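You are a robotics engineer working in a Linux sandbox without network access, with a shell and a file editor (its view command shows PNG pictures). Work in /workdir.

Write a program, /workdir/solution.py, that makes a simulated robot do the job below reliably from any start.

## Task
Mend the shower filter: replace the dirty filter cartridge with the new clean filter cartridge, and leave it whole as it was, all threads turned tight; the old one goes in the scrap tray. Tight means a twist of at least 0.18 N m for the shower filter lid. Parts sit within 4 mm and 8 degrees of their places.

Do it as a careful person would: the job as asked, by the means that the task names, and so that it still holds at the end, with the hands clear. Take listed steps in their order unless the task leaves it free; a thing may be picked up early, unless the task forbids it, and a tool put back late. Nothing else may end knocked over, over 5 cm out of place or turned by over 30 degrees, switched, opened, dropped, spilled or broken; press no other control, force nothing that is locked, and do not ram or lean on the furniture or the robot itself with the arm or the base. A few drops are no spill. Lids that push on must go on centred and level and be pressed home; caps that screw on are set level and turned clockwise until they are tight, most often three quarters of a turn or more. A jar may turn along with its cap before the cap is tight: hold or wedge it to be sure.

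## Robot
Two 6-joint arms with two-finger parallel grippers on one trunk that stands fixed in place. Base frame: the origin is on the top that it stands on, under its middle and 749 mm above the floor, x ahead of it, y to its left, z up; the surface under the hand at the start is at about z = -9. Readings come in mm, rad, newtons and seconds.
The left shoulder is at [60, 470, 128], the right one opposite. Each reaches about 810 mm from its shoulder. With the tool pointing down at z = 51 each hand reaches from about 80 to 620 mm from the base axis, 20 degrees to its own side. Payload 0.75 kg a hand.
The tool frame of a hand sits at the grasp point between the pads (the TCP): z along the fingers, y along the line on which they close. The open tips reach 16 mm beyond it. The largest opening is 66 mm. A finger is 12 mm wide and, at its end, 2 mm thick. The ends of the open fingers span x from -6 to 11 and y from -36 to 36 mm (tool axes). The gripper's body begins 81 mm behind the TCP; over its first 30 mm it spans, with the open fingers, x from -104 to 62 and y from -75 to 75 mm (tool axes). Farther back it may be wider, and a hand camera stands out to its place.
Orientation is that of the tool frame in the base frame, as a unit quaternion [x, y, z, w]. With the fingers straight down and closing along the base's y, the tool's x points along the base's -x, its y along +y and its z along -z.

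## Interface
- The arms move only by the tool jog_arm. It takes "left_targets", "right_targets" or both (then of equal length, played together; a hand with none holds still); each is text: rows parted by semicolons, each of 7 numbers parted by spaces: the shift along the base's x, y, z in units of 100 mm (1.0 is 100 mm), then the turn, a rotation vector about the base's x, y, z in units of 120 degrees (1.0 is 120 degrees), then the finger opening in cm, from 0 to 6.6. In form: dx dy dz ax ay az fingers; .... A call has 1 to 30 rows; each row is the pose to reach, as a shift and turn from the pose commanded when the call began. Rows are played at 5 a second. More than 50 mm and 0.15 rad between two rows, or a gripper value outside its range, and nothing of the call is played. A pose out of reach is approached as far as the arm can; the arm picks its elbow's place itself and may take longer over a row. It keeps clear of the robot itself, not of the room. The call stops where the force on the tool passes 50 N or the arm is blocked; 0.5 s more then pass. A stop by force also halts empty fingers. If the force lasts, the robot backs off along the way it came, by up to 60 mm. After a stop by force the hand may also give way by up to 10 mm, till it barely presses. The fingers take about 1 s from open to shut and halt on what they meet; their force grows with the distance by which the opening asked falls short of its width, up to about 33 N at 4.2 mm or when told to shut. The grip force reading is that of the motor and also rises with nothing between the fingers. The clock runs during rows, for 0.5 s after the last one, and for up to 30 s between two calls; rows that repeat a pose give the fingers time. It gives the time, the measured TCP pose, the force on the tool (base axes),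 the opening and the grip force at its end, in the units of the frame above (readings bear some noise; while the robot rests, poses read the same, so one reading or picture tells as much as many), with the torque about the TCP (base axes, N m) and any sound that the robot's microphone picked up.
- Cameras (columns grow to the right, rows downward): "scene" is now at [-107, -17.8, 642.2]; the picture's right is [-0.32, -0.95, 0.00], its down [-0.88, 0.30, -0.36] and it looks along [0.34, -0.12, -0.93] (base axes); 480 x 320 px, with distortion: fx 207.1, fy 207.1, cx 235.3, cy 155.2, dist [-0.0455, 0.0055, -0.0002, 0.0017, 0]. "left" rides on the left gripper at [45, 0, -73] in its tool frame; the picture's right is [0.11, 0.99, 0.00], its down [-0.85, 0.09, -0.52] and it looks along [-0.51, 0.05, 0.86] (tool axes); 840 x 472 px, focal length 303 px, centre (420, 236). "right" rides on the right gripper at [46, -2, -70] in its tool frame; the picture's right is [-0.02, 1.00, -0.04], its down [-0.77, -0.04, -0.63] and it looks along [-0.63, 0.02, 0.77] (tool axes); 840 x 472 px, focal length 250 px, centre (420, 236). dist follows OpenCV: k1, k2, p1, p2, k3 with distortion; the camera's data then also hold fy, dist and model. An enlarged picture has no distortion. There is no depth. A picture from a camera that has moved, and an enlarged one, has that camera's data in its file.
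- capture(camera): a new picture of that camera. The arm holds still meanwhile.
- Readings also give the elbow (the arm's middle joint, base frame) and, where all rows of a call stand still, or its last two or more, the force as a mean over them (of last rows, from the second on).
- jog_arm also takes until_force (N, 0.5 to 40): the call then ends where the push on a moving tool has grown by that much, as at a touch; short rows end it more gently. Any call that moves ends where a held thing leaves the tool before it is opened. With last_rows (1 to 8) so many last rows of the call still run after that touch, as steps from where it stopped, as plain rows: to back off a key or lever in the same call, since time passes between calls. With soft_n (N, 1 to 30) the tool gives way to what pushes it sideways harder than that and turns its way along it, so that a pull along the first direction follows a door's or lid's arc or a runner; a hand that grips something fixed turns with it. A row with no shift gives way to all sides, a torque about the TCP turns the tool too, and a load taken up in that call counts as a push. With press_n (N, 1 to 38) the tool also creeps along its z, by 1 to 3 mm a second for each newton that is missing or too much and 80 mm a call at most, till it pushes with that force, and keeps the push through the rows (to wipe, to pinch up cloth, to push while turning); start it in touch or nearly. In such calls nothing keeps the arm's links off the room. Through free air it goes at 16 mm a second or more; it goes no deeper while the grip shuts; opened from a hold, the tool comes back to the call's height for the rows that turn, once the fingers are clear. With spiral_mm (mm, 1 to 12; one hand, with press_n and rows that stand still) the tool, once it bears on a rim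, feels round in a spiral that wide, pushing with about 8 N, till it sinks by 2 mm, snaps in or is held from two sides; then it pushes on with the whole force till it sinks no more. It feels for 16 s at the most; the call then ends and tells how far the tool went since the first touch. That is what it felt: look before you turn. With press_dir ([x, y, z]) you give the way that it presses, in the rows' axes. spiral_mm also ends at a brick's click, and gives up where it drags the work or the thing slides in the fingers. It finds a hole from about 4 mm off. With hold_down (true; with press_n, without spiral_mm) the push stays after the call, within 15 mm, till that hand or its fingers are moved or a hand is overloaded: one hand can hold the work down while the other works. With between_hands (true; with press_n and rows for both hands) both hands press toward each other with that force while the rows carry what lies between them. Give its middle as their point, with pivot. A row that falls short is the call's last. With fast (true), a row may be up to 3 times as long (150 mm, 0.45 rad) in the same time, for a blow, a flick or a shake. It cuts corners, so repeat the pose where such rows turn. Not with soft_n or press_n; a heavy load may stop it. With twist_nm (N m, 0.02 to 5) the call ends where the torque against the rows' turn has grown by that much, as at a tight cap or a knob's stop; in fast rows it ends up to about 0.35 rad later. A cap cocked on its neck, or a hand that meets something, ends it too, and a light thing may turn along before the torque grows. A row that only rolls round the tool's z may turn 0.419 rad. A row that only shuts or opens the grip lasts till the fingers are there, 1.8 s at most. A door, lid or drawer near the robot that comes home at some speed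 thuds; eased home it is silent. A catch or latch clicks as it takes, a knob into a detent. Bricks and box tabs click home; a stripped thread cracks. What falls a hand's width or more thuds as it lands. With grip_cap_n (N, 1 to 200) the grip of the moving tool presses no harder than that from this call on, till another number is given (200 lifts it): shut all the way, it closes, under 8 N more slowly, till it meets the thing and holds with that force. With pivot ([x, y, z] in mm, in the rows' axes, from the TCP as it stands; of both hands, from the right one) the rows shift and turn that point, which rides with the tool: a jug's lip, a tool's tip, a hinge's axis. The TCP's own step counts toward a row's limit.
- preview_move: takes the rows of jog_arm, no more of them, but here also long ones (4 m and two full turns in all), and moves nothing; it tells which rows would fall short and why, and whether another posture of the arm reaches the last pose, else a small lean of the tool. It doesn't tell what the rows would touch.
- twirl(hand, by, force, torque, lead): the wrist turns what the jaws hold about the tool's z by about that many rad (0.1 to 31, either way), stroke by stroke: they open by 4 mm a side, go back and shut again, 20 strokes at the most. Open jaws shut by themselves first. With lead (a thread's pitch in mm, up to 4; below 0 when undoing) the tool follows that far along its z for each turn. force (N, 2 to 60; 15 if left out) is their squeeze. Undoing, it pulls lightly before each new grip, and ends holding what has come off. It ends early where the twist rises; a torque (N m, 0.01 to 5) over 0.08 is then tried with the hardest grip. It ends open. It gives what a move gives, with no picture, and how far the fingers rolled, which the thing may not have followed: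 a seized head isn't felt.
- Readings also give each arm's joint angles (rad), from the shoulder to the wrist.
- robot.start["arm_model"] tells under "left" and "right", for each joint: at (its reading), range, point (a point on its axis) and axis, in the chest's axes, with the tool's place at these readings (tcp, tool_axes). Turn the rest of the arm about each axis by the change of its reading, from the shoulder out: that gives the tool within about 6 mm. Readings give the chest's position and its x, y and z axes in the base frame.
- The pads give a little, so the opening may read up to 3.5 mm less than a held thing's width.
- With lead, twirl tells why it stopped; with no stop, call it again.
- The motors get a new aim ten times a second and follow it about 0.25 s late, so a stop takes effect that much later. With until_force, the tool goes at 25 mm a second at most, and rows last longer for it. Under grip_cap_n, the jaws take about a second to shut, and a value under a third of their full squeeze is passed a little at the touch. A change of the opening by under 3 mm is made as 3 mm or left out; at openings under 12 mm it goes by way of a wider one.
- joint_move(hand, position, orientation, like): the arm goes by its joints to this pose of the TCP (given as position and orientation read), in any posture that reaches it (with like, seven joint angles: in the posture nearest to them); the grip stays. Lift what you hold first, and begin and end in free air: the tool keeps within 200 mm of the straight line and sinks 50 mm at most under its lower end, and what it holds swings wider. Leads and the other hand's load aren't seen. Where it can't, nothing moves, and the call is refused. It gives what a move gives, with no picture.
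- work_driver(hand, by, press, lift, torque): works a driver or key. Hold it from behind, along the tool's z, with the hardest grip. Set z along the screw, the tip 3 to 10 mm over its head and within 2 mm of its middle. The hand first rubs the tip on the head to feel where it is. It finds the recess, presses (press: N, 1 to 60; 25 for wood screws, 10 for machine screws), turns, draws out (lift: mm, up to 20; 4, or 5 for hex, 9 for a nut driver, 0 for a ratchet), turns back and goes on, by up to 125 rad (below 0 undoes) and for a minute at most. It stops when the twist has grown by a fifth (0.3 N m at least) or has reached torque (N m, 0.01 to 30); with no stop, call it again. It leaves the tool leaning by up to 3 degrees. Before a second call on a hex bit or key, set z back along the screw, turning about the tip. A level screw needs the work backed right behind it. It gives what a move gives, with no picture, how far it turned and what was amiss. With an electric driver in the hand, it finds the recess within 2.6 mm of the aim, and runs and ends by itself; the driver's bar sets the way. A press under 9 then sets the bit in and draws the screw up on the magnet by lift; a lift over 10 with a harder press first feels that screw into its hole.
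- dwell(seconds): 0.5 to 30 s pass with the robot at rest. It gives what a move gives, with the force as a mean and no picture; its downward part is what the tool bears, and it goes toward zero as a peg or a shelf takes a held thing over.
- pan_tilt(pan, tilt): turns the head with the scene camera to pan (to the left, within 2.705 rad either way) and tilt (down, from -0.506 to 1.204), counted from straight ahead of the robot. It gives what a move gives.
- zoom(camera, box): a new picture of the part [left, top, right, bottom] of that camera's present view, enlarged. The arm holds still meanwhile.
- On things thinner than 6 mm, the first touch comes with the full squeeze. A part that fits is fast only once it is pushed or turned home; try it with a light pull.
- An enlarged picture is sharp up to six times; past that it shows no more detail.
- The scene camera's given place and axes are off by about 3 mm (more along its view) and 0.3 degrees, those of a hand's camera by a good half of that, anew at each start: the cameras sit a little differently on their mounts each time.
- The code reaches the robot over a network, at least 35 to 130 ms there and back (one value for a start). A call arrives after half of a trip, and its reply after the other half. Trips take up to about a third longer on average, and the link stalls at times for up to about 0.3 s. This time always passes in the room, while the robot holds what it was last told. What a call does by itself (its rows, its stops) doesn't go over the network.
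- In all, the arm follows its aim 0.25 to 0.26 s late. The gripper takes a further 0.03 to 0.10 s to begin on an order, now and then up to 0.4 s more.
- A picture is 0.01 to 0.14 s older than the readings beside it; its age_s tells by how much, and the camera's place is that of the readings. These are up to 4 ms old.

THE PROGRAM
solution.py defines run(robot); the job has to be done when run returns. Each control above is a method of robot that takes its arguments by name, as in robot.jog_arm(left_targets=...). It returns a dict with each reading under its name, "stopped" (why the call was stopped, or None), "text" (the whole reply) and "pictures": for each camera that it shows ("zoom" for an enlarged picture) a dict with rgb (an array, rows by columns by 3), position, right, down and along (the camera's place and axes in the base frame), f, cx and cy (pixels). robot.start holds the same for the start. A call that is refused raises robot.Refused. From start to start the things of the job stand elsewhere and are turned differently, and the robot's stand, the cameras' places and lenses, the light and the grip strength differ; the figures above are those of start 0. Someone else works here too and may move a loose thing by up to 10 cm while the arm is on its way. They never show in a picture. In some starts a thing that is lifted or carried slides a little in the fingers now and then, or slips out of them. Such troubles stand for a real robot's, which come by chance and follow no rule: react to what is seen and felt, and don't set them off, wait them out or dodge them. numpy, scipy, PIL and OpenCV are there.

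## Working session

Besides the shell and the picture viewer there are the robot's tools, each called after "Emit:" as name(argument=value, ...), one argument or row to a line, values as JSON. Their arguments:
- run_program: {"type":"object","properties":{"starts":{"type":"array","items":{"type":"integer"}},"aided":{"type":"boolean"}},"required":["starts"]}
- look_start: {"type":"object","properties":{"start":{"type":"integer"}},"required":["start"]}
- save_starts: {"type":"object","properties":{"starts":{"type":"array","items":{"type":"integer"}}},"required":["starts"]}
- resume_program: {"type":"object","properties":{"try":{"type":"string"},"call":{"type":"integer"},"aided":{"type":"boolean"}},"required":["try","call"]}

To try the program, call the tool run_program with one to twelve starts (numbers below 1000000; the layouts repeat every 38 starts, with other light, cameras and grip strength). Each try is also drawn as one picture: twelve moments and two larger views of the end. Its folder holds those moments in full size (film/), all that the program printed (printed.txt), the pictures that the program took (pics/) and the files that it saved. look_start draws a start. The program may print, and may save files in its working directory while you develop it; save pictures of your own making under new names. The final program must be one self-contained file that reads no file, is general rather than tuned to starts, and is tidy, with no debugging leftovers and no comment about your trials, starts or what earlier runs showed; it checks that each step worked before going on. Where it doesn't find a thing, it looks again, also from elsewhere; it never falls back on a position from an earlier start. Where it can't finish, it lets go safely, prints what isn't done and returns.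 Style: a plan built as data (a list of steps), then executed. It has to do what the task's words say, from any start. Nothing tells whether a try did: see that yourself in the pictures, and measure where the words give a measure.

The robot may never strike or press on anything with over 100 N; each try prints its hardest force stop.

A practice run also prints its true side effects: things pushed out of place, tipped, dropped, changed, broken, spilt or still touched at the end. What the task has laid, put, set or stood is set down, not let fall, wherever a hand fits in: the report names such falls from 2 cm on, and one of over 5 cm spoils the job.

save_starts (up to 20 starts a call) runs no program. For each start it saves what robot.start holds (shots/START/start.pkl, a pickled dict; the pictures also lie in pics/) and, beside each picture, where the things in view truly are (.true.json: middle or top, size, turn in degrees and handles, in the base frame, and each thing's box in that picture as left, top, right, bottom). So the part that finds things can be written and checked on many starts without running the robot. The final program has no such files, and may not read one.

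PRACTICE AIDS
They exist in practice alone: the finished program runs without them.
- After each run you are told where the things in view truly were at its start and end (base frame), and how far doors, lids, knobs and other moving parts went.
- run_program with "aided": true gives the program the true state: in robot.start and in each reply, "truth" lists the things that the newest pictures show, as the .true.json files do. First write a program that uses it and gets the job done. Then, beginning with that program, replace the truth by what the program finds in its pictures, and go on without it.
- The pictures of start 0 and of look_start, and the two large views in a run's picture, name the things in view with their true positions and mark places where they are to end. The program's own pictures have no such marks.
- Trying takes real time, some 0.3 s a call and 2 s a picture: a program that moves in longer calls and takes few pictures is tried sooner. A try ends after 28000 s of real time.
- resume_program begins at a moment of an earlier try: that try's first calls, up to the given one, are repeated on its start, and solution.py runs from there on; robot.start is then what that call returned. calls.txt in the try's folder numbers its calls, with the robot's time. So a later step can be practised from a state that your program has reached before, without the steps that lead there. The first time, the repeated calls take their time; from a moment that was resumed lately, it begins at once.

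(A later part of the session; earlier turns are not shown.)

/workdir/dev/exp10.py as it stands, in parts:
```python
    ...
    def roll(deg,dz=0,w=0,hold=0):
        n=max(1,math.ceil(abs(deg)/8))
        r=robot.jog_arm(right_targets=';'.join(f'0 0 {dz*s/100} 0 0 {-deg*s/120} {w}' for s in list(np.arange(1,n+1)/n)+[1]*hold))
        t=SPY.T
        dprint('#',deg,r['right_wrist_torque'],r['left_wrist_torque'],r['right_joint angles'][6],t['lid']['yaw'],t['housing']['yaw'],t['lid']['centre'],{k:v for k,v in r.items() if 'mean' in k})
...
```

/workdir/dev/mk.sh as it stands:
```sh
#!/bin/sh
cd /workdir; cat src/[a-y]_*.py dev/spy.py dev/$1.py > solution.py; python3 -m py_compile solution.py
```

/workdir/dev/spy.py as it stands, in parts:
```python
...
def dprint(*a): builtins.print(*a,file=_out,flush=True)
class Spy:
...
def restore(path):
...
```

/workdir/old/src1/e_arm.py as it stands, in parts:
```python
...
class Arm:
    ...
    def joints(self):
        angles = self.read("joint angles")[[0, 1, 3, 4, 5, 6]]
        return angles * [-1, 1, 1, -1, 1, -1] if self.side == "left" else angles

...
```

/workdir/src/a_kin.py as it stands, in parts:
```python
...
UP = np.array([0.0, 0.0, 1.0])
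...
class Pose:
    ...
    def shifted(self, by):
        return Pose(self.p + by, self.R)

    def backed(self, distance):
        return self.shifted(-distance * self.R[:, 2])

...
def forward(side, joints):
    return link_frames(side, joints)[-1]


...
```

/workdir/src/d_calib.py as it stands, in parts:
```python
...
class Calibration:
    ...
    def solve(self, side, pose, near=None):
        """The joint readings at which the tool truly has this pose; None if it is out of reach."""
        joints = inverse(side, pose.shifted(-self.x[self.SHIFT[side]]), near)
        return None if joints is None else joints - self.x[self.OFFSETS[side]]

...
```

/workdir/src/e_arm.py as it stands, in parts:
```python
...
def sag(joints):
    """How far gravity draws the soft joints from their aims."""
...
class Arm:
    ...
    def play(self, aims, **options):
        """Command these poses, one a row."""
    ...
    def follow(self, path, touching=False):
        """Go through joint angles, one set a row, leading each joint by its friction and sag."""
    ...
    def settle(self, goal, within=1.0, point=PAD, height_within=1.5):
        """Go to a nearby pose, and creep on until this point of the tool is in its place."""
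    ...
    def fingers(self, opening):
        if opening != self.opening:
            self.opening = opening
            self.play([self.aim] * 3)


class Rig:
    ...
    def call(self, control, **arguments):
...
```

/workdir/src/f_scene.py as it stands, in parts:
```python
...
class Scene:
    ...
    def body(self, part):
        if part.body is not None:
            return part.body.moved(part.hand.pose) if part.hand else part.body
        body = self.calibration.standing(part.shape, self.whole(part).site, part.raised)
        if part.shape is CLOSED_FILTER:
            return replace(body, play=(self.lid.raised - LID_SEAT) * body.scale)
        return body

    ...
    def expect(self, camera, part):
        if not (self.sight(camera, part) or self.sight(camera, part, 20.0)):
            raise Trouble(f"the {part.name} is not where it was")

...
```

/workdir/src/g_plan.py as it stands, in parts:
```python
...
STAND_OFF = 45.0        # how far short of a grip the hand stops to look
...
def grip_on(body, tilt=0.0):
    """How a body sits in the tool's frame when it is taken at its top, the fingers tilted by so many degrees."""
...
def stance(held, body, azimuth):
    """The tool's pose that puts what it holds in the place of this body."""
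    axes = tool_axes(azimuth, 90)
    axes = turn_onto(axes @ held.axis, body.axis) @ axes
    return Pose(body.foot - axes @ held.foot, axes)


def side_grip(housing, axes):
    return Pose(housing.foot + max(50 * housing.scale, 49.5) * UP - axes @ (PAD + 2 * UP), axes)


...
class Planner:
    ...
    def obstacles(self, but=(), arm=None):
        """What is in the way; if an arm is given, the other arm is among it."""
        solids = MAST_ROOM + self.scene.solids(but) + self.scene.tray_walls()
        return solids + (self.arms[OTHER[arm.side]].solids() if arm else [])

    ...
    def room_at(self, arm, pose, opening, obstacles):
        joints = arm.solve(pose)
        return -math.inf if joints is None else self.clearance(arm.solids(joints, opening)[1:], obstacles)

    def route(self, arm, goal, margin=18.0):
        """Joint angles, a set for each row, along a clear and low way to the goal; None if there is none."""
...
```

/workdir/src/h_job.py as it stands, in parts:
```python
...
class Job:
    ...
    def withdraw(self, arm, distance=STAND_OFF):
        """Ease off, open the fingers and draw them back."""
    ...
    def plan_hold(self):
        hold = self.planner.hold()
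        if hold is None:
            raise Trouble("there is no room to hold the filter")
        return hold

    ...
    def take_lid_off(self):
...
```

```bash
cd /workdir && cat > dev/exp11.py <<'EOF'
def run(robot):
    robot=Spy(robot)
    job=restore('/workdir/runs/027_start8/end.pkl'); job.rig.robot=robot
    hold=job.hold; arm=hold.turner; scene=job.scene
    try:
        job.withdraw(arm,17.0)
        arm.fingers(66.0)
        az=(hold.most+hold.least)/2
        lid=scene.body(scene.lid)
        obst=job.planner.obstacles((scene.housing,),arm)
        dprint([round(job.planner.room_at(arm,stance(grip_on(lid),lid,a).backed(-23),66,obst)) for a in np.arange(hold.least,hold.most,0.3)])
        arm.roll(arm.solve(stance(grip_on(lid), lid, az))[5] - arm.joints[5])
        scene.expect(arm.side,scene.housing)
        lid=scene.body(scene.lid)
        arm.settle(stance(grip_on(lid),lid,az),0.7)
        arm.settle(stance(grip_on(lid),lid,az).backed(-23))
        arm.fingers(0.0)
        robot.capture(camera='left')
        for i in range(30):
            arm.roll(math.radians(1.0 if i<20 else 4))
            r=robot.last;t=SPY.T
            dprint('#',r['right_wrist_torque'],r['left_wrist_torque'],r['right_joint angles'][6],t['lid']['yaw'],t['housing']['yaw'],t['lid']['centre'])
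        arm.fingers(66.0)
    except Exception: dprint('#',traceback.format_exc()[-700:].replace('\n','\n#'))
EOF
dev/mk.sh exp11
```

```text
(no output)
```

Emit:
resume_program(
  try="027_start8",
  call=240,
  aided=true,
)

```text
start 8: the program ran to its end; ended at 491 s after 42 calls; force stops 0; side effects: sf body is still touched; picture: runs/029_start8/film.png
truly, at the start (base frame, mm): shower filter housing middle [199.0, -115.0, 31.0], turned -141.0 degrees; clean filter cartridge middle [107.0, -126.0, 39.0], turned -108.0 degrees; shower filter lid middle [199.0, -115.0, 90.0], turned 30.0 degrees; dirty filter cartridge middle [199.0, -115.0, 52.0], turned -141.0 degrees; scrap tray top [48.0, 158.0, -2.0], turned -90.0 degrees; leaflet middle [422.0, -152.0, 122.0], turned -87.0 degrees
truly, at the end (base frame, mm): shower filter housing middle [195.0, -118.0, 31.0], turned -151.0 degrees; clean filter cartridge middle [195.0, -118.0, 52.0], turned -132.0 degrees; shower filter lid middle [195.0, -118.0, 89.0], turned 57.0 degrees; dirty filter cartridge middle [47.0, 153.0, 43.0], turned -155.0 degrees; leaflet middle [422.0, -152.0, 122.0], turned -87.0 degrees; scrap tray middle [49.0, 154.0, 10.0], turned -90.0 degrees
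```

```bash
cd /workdir && grep -v 'n1 d' runs/029_start8/out.txt | cut -c1-200; grep EXTRA runs/029_start8/out.txt
```

```text
  1 jog_ R n2 d(1.6 4.0 7.9) r1 > (195.8 -119.2 126.2) q0.10 F(-1 -4 -5) T-0.15 w16.0
  2 jog_ R n3 d(0.0 0.0 0.0) r0 > (196.4 -118.1 127.0) q0.09 F(0 -1 -5) T-0.09 w38.0
  3 jog_ R n4 d(1.0 2.0 23.5) r1 > (197.5 -114.7 149.0) q0.08 F(-2 -0 -6) T-0.09 w38.0
  4 jog_ R n3 d(0.0 0.0 0.0) r0 > (197.5 -114.4 150.5) q0.08 F(1 2 -3) T0.01 w66.0
[7, 7, 9, 10, -2, -2, -2, -3, -2, 10, 10, 10, 10, 13, 0, -3, -2, -2, -2]
  6 zoom camera=right
 sight right filter True q0.68 pl1.2~0.9 su[2.9] err [ 0.5 -1.3 -2.5]
  7 jog_ R n5 d(2.6 -0.1 -32.8) r2 > (200.6 -110.1 129.2) q-0.02 F(0 1 4) T0.09 w66.0
  8 jog_ R n2 d(-0.8 3.0 3.5) r0 > (199.7 -112.5 127.5) q-0.01 F(-2 -8 -2) T0.09 w66.0 | housi 198,-116,31 y-144 t0 | clean 198,-116,52 y-126 t0 | lid 199,-116,89 y70 t0
  9 jog_ R n5 d(-1.2 -2.8 -27.8) r1 > (200.1 -111.2 105.2) q-0.01 F(0 1 3) T0.10 w66.0
  10 jog_ R n3 d(0.0 0.0 0.0) r0 > (199.6 -111.0 104.8) q-0.01 F(-0 0 6) T0.00 w52.2
  11 capt camera=left
# [0.05, 0.01, 0.25] [-0.2, 0.0, -0.05] 0.0 69.0 -144.0 [199.0, -116.0, 89.0]
# [0.0, 0.04, 0.22] [-0.14, 0.05, -0.05] 0.014 69.0 -144.0 [199.0, -116.0, 89.0]
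# [-0.05, 0.07, 0.23] [-0.16, 0.03, -0.05] 0.03 68.0 -144.0 [199.0, -116.0, 89.0]
# [-0.07, 0.08, 0.26] [-0.18, -0.02, -0.05] 0.045 67.0 -144.0 [199.0, -116.0, 89.0]
# [-0.05, 0.09, 0.25] [-0.2, 0.02, -0.04] 0.065 66.0 -144.0 [199.0, -116.0, 89.0]
# [0.09, 0.03, 0.29] [-0.19, 0.02, -0.1] 0.08 65.0 -144.0 [199.0, -116.0, 89.0]
# [0.12, 0.06, 0.23] [-0.23, 0.04, -0.05] 0.098 64.0 -144.0 [198.0, -116.0, 89.0]
# [-0.03, -0.04, 0.38] [0.06, 0.11, -0.23] 0.113 63.0 -145.0 [198.0, -116.0, 89.0]
# [0.07, -0.03, 0.57] [-0.21, 0.09, -0.39] 0.122 63.0 -145.0 [198.0, -116.0, 89.0]
# [0.09, 0.05, 0.67] [-0.2, 0.11, -0.47] 0.138 62.0 -145.0 [198.0, -116.0, 89.0]
# [0.1, 0.03, 0.66] [-0.2, 0.07, -0.46] 0.155 62.0 -145.0 [198.0, -116.0, 89.0]
# [0.07, 0.05, 0.62] [-0.17, 0.06, -0.41] 0.175 62.0 -145.0 [197.0, -116.0, 89.0]
# [0.06, 0.06, 0.6] [-0.14, 0.08, -0.39] 0.197 62.0 -145.0 [197.0, -116.0, 89.0]
# [0.03, 0.02, 0.58] [-0.14, 0.07, -0.38] 0.211 62.0 -145.0 [197.0, -116.0, 89.0]
# [-0.07, 0.11, 0.49] [-0.21, 0.03, -0.34] 0.232 62.0 -145.0 [197.0, -116.0, 89.0]
# [0.04, 0.02, 0.48] [-0.08, 0.0, -0.3] 0.246 62.0 -145.0 [197.0, -116.0, 89.0]
# [-0.1, 0.09, 0.3] [-0.16, -0.07, -0.19] 0.274 62.0 -145.0 [197.0, -116.0, 89.0]
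# [-0.15, 0.09, 0.26] [-0.18, -0.08, -0.22] 0.288 62.0 -145.0 [197.0, -116.0, 89.0]
# [-0.06, 0.1, 0.36] [-0.2, -0.09, -0.21] 0.307 62.0 -145.0 [197.0, -116.0, 89.0]
# [0.15, 0.07, 0.57] [-0.21, -0.02, -0.36] 0.323 62.0 -146.0 [196.0, -116.0, 89.0]
# [0.12, 0.15, 0.88] [-0.28, 0.0, -0.65] 0.38 61.0 -147.0 [196.0, -116.0, 89.0]
# [-0.29, 0.23, 1.04] [-0.03, 0.17, -0.78] 0.44 58.0 -150.0 [196.0, -118.0, 89.0]
# [-0.13, -0.06, 1.09] [0.14, 0.16, -0.84] 0.508 57.0 -151.0 [195.0, -118.0, 89.0]
# [-0.09, 0.16, 0.87] [0.19, 0.09, -0.74] 0.59 56.0 -151.0 [195.0, -118.0, 89.0]
# [-0.26, -0.04, 0.87] [0.04, 0.07, -0.67] 0.656 56.0 -151.0 [194.0, -118.0, 89.0]
# [0.04, -0.18, 0.38] [0.11, -0.09, -0.36] 0.74 56.0 -151.0 [192.0, -119.0, 89.0]
# [-0.05, -0.07, 0.56] [0.12, 0.04, -0.5] 0.805 56.0 -152.0 [191.0, -119.0, 89.0]
# [0.05, -0.12, 0.5] [0.06, -0.04, -0.43] 0.876 56.0 -152.0 [190.0, -119.0, 89.0]
# [-0.18, 0.15, 0.73] [-0.16, 0.08, -0.52] 0.939 56.0 -152.0 [190.0, -119.0, 89.0]
# [-0.06, 0.08, 0.42] [-0.23, -0.11, -0.31] 1.021 56.0 -152.0 [188.0, -120.0, 89.0]
  42 jog_ R n3 d(0.0 0.0 0.0) r0 > (207.9 -114.6 104.3) q1.02 F(-0 -1 0) T0.01 w65.8 | housi 195,-118,31 y-151 t0 | clean 195,-118,52 y-132 t0 | lid 195,-118,89 y57 t0
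```

```bash
cd /workdir && grep -l joint_move dev/*.py runs/*/calls.txt | head; grep -n joint_move dev/*.py | head; ls runs | tail -20; tail -12 runs/026_start1/out.txt | cut -c1-400
```

```text
dev/ctl2.py
dev/ctl3.py
dev/ctl2.py:11:            if n in('joint_move','twirl') and k['hand']==h or (h+'_targets' in k and (any('reach' in a for a in r) or r['stopped'])):
dev/ctl3.py:11:            if n in('joint_move','twirl') and k['hand']==h or (h+'_targets' in k and (any('reach' in a for a in r) or r['stopped'])):
022_start20
022_start21
022_start22
022_start25
023_start27
023_start28
023_start29
023_start31
023_start34
023_start36
024_start1
025_start1
025_start8
026_start1
026_start14
026_start3
026_start8
027_start8
028_start8
029_start8
#    self.travel(arm, grip().backed(STAND_OFF).shifted(30 * UP))
#    ~~~~~~~~~~~^^^^^^^^^^^^^^^^^^^^^^^^^^^^^^^^^^^^^^^^^^^^^^^^
#  File "solution.py", line 1337, in travel
#    arm.follow(path)
#    ~~~~~~~~~~^^^^^^
#  File "solution.py", line 697, in follow
#    self.play(aims + aims[-1:])
#    ~~~~~~~~~^^^^^^^^^^^^^^^^^^
#  File "solution.py", line 687, in play
#    raise Trouble(f"the {self.side} arm was held up: {hindrance}")
#<run_path>.Trouble: the right arm was held up: right hand out of reach, approached as far as the arm can
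#
```

```bash
cd /workdir && grep -B8 -A3 'EXTRA' runs/026_start1/out.txt | cut -c1-600; tail -2 runs/026_start1/calls.txt; cat dev/lib.py | head -40; ls runs/026_start1
```

```text
 sight right filter True q0.57 pl0.7~0.2 su[2.1] err [ 0.6 -0.7 -5.7]
  35 jog_ R n28 d(108.0 -429.3 107.7) r153 > (272.9 -471.8 280.7) q0.03 F(1 0 -5) T0.08 w65.9
# table -6.7~2.9 scale 1.077 l [-0.5  0.4  0.1 -0.1 -2.1 -1.1]~[0.8 0.2 0.2 0.1 0.2 0.4] r [-1.1  0.7  0.2  2.   1.8 -1.6]~[0.7 0.2 0.3 0.1 0.2 0.4]
##  make_room 35 87.8
  36 zoom camera=scene
 review ok
##  take_lid_off 36 87.8
# hold right range 5.4
  37 jog_ R n30 d(192.3 251.2 -149.8) r81 > (483.1 -294.3 143.1) q0.06 F(-0 1 3) T-0.05 w65.9 EXTRA {'right hand out of reach, approached as far as the arm can': "row 29 (row 29: the arm can't take that pose from this posture; short by 35.0 mm and 0.105 rad)"}
# e_lid_off
#    self.hold_housing(hold)
#    ~~~~~~~~~~~~~~~~~^^^^^^
36 87.8 s zoom
37 96.2 s jog_arm
import glob,pickle,json,sys
for _f in sorted(glob.glob('/workdir/src/[a-y]_*.py')): exec(compile(open(_f).read(),_f,'exec'))
np.set_printoptions(precision=2,suppress=True,linewidth=200)
def load(run): return pickle.load(open(f'/workdir/runs/{run}/log.pkl','rb'))
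def truths(st,log=()):
    T={}
    for r in [st]+[l[2] for l in log]:
        for t in r.get('truth',[]):
            if 'centre' in t: T.setdefault(t['name'].replace('shower filter ','').split()[0],t)
    return T
def draw(view,bodies,size=400,text=''):
    pts=[view.pixels(b.outline(np.zeros(3))[0]) for b in bodies]
    P=np.clip(np.vstack(pts),0,view.size); c=(P.min(0)+P.max(0))/2; h=max(20,(P.max(0)-P.min(0)).max()*.6); k=size/2/h
    M=np.array([[k,0,size/2-k*c[0]],[0,k,size/2-k*c[1]]])
    im=cv2.warpAffine((255*(view.rgb[...,::-1]/255)**.7).astype(np.uint8),M,(size,size),flags=cv2.INTER_CUBIC)
    for p,col in zip(pts[::-1],((0,255,0),(0,0,255),(0,255,255))):
        for u,v in p@M[:,:2].T+M[:,2]:
            if 0<=u<size-1 and 0<=v<size-1: im[int(round(v)),int(round(u))]=col
    cv2.putText(im,text,(2,14),0,.45,(0,255,255),1)
    return im
def sheet(ims,cols,out='/workdir/dev/v.png'):
    ims=list(ims); ims+= [np.zeros_like(ims[0])]*(-len(ims)%cols)
    cv2.imwrite(out,np.vstack([np.hstack(ims[i:i+cols]) for i in range(0,len(ims),cols)]))
def getq(l,h):
    if h=='scene': return None
    q=np.array(l[h+'_joint angles'])[[0,1,3,4,5,6]]
    return q*[-1,1,1,-1,1,-1] if h=='left' else q
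def showcal(c):
    sd=np.sqrt(np.diag(c.spread))
    print('table %.2f+-%.2f scale %.4f+-%.4f'%(c.table,sd[0],c.scale,sd[1]),'sites',c.x[38:],'scene',c.x[2:5],np.degrees(c.x[5:8]))
    for h in SIDES: print(h,np.degrees(c.x[c.OFFSETS[h]]),'+-',np.degrees(sd[c.OFFSETS[h]]),c.x[c.SHIFT[h]],'cam',c.x[c.MOUNT[h]][:3])

def fits(run):
    f=open(f'/workdir/runs/{run}/fits.pkl','rb')
    while True:
        try: d=pickle.load(f)
        except EOFError: return
        R=d['rp'][1]; v=View(dict(rgb=cv2.imdecode(d['jpg'],1),f=d['f'],cx=d['c'][0],cy=d['c'][1],position=d['rp'][0],right=R[:,0],down=R[:,1],along=R[:,2]),d['cam'],d['joints'])
        v.to_camera=Pose(*d['tc']); v.blockers=[Solid(Pose(p,R),h,r) for p,R,h,r in d['bl']]
        mk=lambda b:b and Body(globals()[b[0]],*b[1:])
calibrate.pkl
calls.txt
film
film.png
fits.pkl
make_room.pkl
out.txt
pics
printed.txt
solution.py
survey.pkl
take_lid_off.pkl
```

```bash
cd /workdir && cat > dev/exp12.py <<'EOF'
def run(robot):
    robot=Spy(robot)
    job=restore('/workdir/runs/026_start1/take_lid_off.pkl'); job.rig.robot=robot
    scene=job.scene; hold=job.plan_hold(); arm=hold.holder
    np.set_printoptions(precision=3)
    try:
        goal=side_grip(scene.body(scene.housing), hold.axes).backed(STAND_OFF).shifted(30 * UP)
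        path=job.planner.route(arm,goal)
        dprint(np.array(path))
        i=max(k for k,q in enumerate(path) if q[4]>0.2)
        arm.follow(path[:i+1])
        def jm(q):
            p=forward(arm.side,q-sag(q))
            like=np.insert(q*([-1, 1, 1, -1, 1, -1] if arm.side == "left" else 1),2,0)
            r=job.rig.call('joint_move',hand=arm.side,position=p.p.tolist(),orientation=Rotation.from_matrix(p.R).as_quat().tolist(),like=like.tolist())
            dprint(r['t'],np.degrees(arm.joints-q)); arm.aim=p
            return r
        r=jm(path[-1]); dprint(r['text'])
        arm.play([arm.aim]*2); dprint(arm.joints)
        jm(path[i]); jm(path[0]); jm(path[-1]); jm(path[-2]); jm(path[-1])
    except Exception: dprint('#',traceback.format_exc()[-700:].replace('\n','\n#'))
EOF
dev/mk.sh exp12
```

```text
(no output)
```

Emit:
resume_program(
  try="026_start1",
  call=36,
  aided=true,
)

```text
start 1: the program ran to its end; ended at 107 s after 8 calls; force stops 0; side effects: none; picture: runs/030_start1/film.png
truly, at the start (base frame, mm): shower filter housing middle [200.0, 39.0, 41.0], turned 75.0 degrees; clean filter cartridge middle [222.0, 189.0, 50.0], turned 126.0 degrees; shower filter lid middle [200.0, 39.0, 108.0], turned -173.0 degrees; dirty filter cartridge middle [200.0, 39.0, 65.0], turned 75.0 degrees; scrap tray top [88.0, -157.0, 3.0], turned 80.0 degrees; scrap tray middle [88.0, -157.0, 13.0], turned 80.0 degrees
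truly, at the end (base frame, mm): shower filter housing middle [200.0, 39.0, 41.0], turned 75.0 degrees; clean filter cartridge middle [222.0, 189.0, 50.0], turned 126.0 degrees; shower filter lid middle [200.0, 39.0, 108.0], turned -173.0 degrees; dirty filter cartridge middle [200.0, 39.0, 65.0], turned 75.0 degrees; scrap tray top [88.0, -157.0, 3.0], turned 80.0 degrees; scrap tray middle [88.0, -157.0, 13.0], turned 80.0 degrees; leaflet middle [-220.0, 69.0, 132.0], turned 72.0 degrees
```

```bash
cd /workdir && cat runs/030_start1/out.txt | cut -c1-250
```

```text
[[-0.031 -0.507  1.885  0.028  1.72  -0.076]
 [-0.082 -0.514  1.901  0.088  1.72  -0.177]
 [-0.133 -0.52   1.917  0.147  1.72  -0.279]
 [-0.184 -0.527  1.933  0.206  1.72  -0.38 ]
 [-0.235 -0.534  1.949  0.266  1.72  -0.482]
 [-0.286 -0.541  1.965  0.325  1.72  -0.583]
 [-0.337 -0.548  1.981  0.384  1.72  -0.684]
 [-0.388 -0.554  1.998  0.444  1.72  -0.786]
 [-0.439 -0.561  2.014  0.503  1.72  -0.887]
 [-0.49  -0.568  2.03   0.562  1.72  -0.989]
 [-0.541 -0.575  2.046  0.621  1.72  -1.09 ]
 [-0.592 -0.581  2.062  0.681  1.72  -1.191]
 [-0.531 -0.547  2.072  0.617  1.613 -1.125]
 [-0.47  -0.513  2.081  0.553  1.506 -1.06 ]
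 [-0.409 -0.479  2.091  0.49   1.398 -0.994]
 [-0.348 -0.445  2.101  0.426  1.291 -0.928]
 [-0.287 -0.411  2.11   0.362  1.184 -0.862]
 [-0.226 -0.377  2.12   0.299  1.077 -0.796]
 [-0.165 -0.343  2.13   0.235  0.969 -0.731]
 [-0.104 -0.309  2.14   0.171  0.862 -0.665]
 [-0.043 -0.274  2.149  0.108  0.755 -0.599]
 [ 0.018 -0.24   2.159  0.044  0.647 -0.533]
 [ 0.079 -0.206  2.169 -0.02   0.54  -0.467]
 [ 0.14  -0.172  2.178 -0.083  0.433 -0.402]
 [ 0.201 -0.138  2.188 -0.147  0.325 -0.336]
 [ 0.262 -0.104  2.198 -0.211  0.218 -0.27 ]
 [ 0.323 -0.07   2.207 -0.274  0.111 -0.204]
 [ 0.384 -0.036  2.217 -0.338  0.004 -0.138]
 [ 0.445 -0.002  2.227 -0.401 -0.104 -0.073]
 [ 0.505  0.032  2.236 -0.465 -0.211 -0.007]
 [ 0.566  0.067  2.246 -0.529 -0.318  0.059]
 [ 0.627  0.101  2.256 -0.592 -0.426  0.125]
 [ 0.688  0.135  2.265 -0.656 -0.533  0.191]
 [ 0.749  0.169  2.275 -0.72  -0.64   0.257]
 [ 0.81   0.203  2.285 -0.783 -0.747  0.322]
 [ 0.871  0.237  2.294 -0.847 -0.855  0.388]
 [ 0.932  0.271  2.304 -0.911 -0.962  0.454]
 [ 0.986  0.279  2.299 -0.848 -0.945  0.426]
 [ 1.039  0.288  2.294 -0.785 -0.928  0.399]
 [ 1.092  0.296  2.289 -0.723 -0.91   0.371]]
  1 jog_ R n27 d(212.9 109.2 -137.3) r60 > (483.0 -364.7 148.8) q-0.24 F(3 -0 4) T0.00 w65.9
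  2 join hand=right position=[185.03  -3.18 110.19] orientation=[ 0.57 -0.52 -0.47 -0.43] like=[ 1.09  0.3   0.    2.29 -0.72 -0.91  0.37] | scrap 88,-157,13 y80 t0 | leafl -220,69,132 y72 t0
96.4 [-0.352 -0.432 -0.682 -0.043  0.575 -0.012]
t: 96.4
left_position: [264.5, 471.4, 278.1]
left_orientation: [0.005, 1.0, -0.001, -0.014]
left_ft_force: [0.0, -0.5, -5.0]
left_wrist_torque: [-0.04, -0.13, -0.13]
left_gripper_width: 65.9
left_grip_force: 0.0
left_joint angles: [-0.007, -0.476, 0.0, 1.861, 0.002, 1.787, -0.019]
left_elbow: [-24.9, 469.0, 422.1]
right_position: [188.2, -4.3, 107.0]
right_orientation: [0.569, -0.526, -0.462, -0.432]
right_ft_force: [1.5, 0.5, 3.9]
right_wrist_torque: [-0.11, -0.03, -0.13]
right_gripper_width: 65.9
right_grip_force: 0.0
right_joint angles: [1.087, 0.29, 0.0, 2.278, -0.721, -0.902, 0.368]
right_elbow: [126.0, -344.1, 399.0]
chest position: [0.0, -0.1, 128.0]
chest axes: [[1.0, 0.0, 0.0], [0.0, 1.0, 0.0], [0.0, 0.0, 1.0]]
head pan, tilt: [0.0, 1.201]
  3 jog_ R n2 d(0.0 0.0 0.0) r0 > (187.7 -4.3 106.4) q0.37 F(1 2 4) T-0.13 w65.9
[ 1.087  0.289  2.278 -0.721 -0.901  0.369]
  4 join hand=right position=[ 487.57 -364.88  158.91] orientation=[-0.32  0.85 -0.06  0.41] like=[ 0.26 -0.1   0.    2.2  -0.21  0.22 -0.27]
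99.4 [ 0.339  0.811  0.247 -0.806 -0.189  0.73 ]
  5 join hand=right position=[ 271.09 -470.83  282.83] orientation=[-0.03  1.    0.01  0.03] like=[-0.03 -0.51  0.    1.88  0.03  1.72 -0.08]
101.9 [ 0.174  0.434  0.217 -0.017 -0.092 -0.553]
  6 join hand=right position=[185.03  -3.18 110.19] orientation=[ 0.57 -0.52 -0.47 -0.43] like=[ 1.09  0.3   0.    2.29 -0.72 -0.91  0.37]
105.6 [-0.184 -0.357 -0.751  0.366  0.791 -0.31 ]
  7 join hand=right position=[198.56 -12.3  111.73] orientation=[ 0.57 -0.52 -0.47 -0.43] like=[ 1.04  0.29  0.    2.29 -0.79 -0.93  0.4 ]
106.4 [ 0.209  0.391 -0.788  0.012  0.378 -0.147]
  8 join hand=right position=[185.03  -3.18 110.19] orientation=[ 0.57 -0.52 -0.47 -0.43] like=[ 1.09  0.3   0.    2.29 -0.72 -0.91  0.37]
107.3 [-0.408 -0.103 -0.536 -0.549  0.219  0.491]
```

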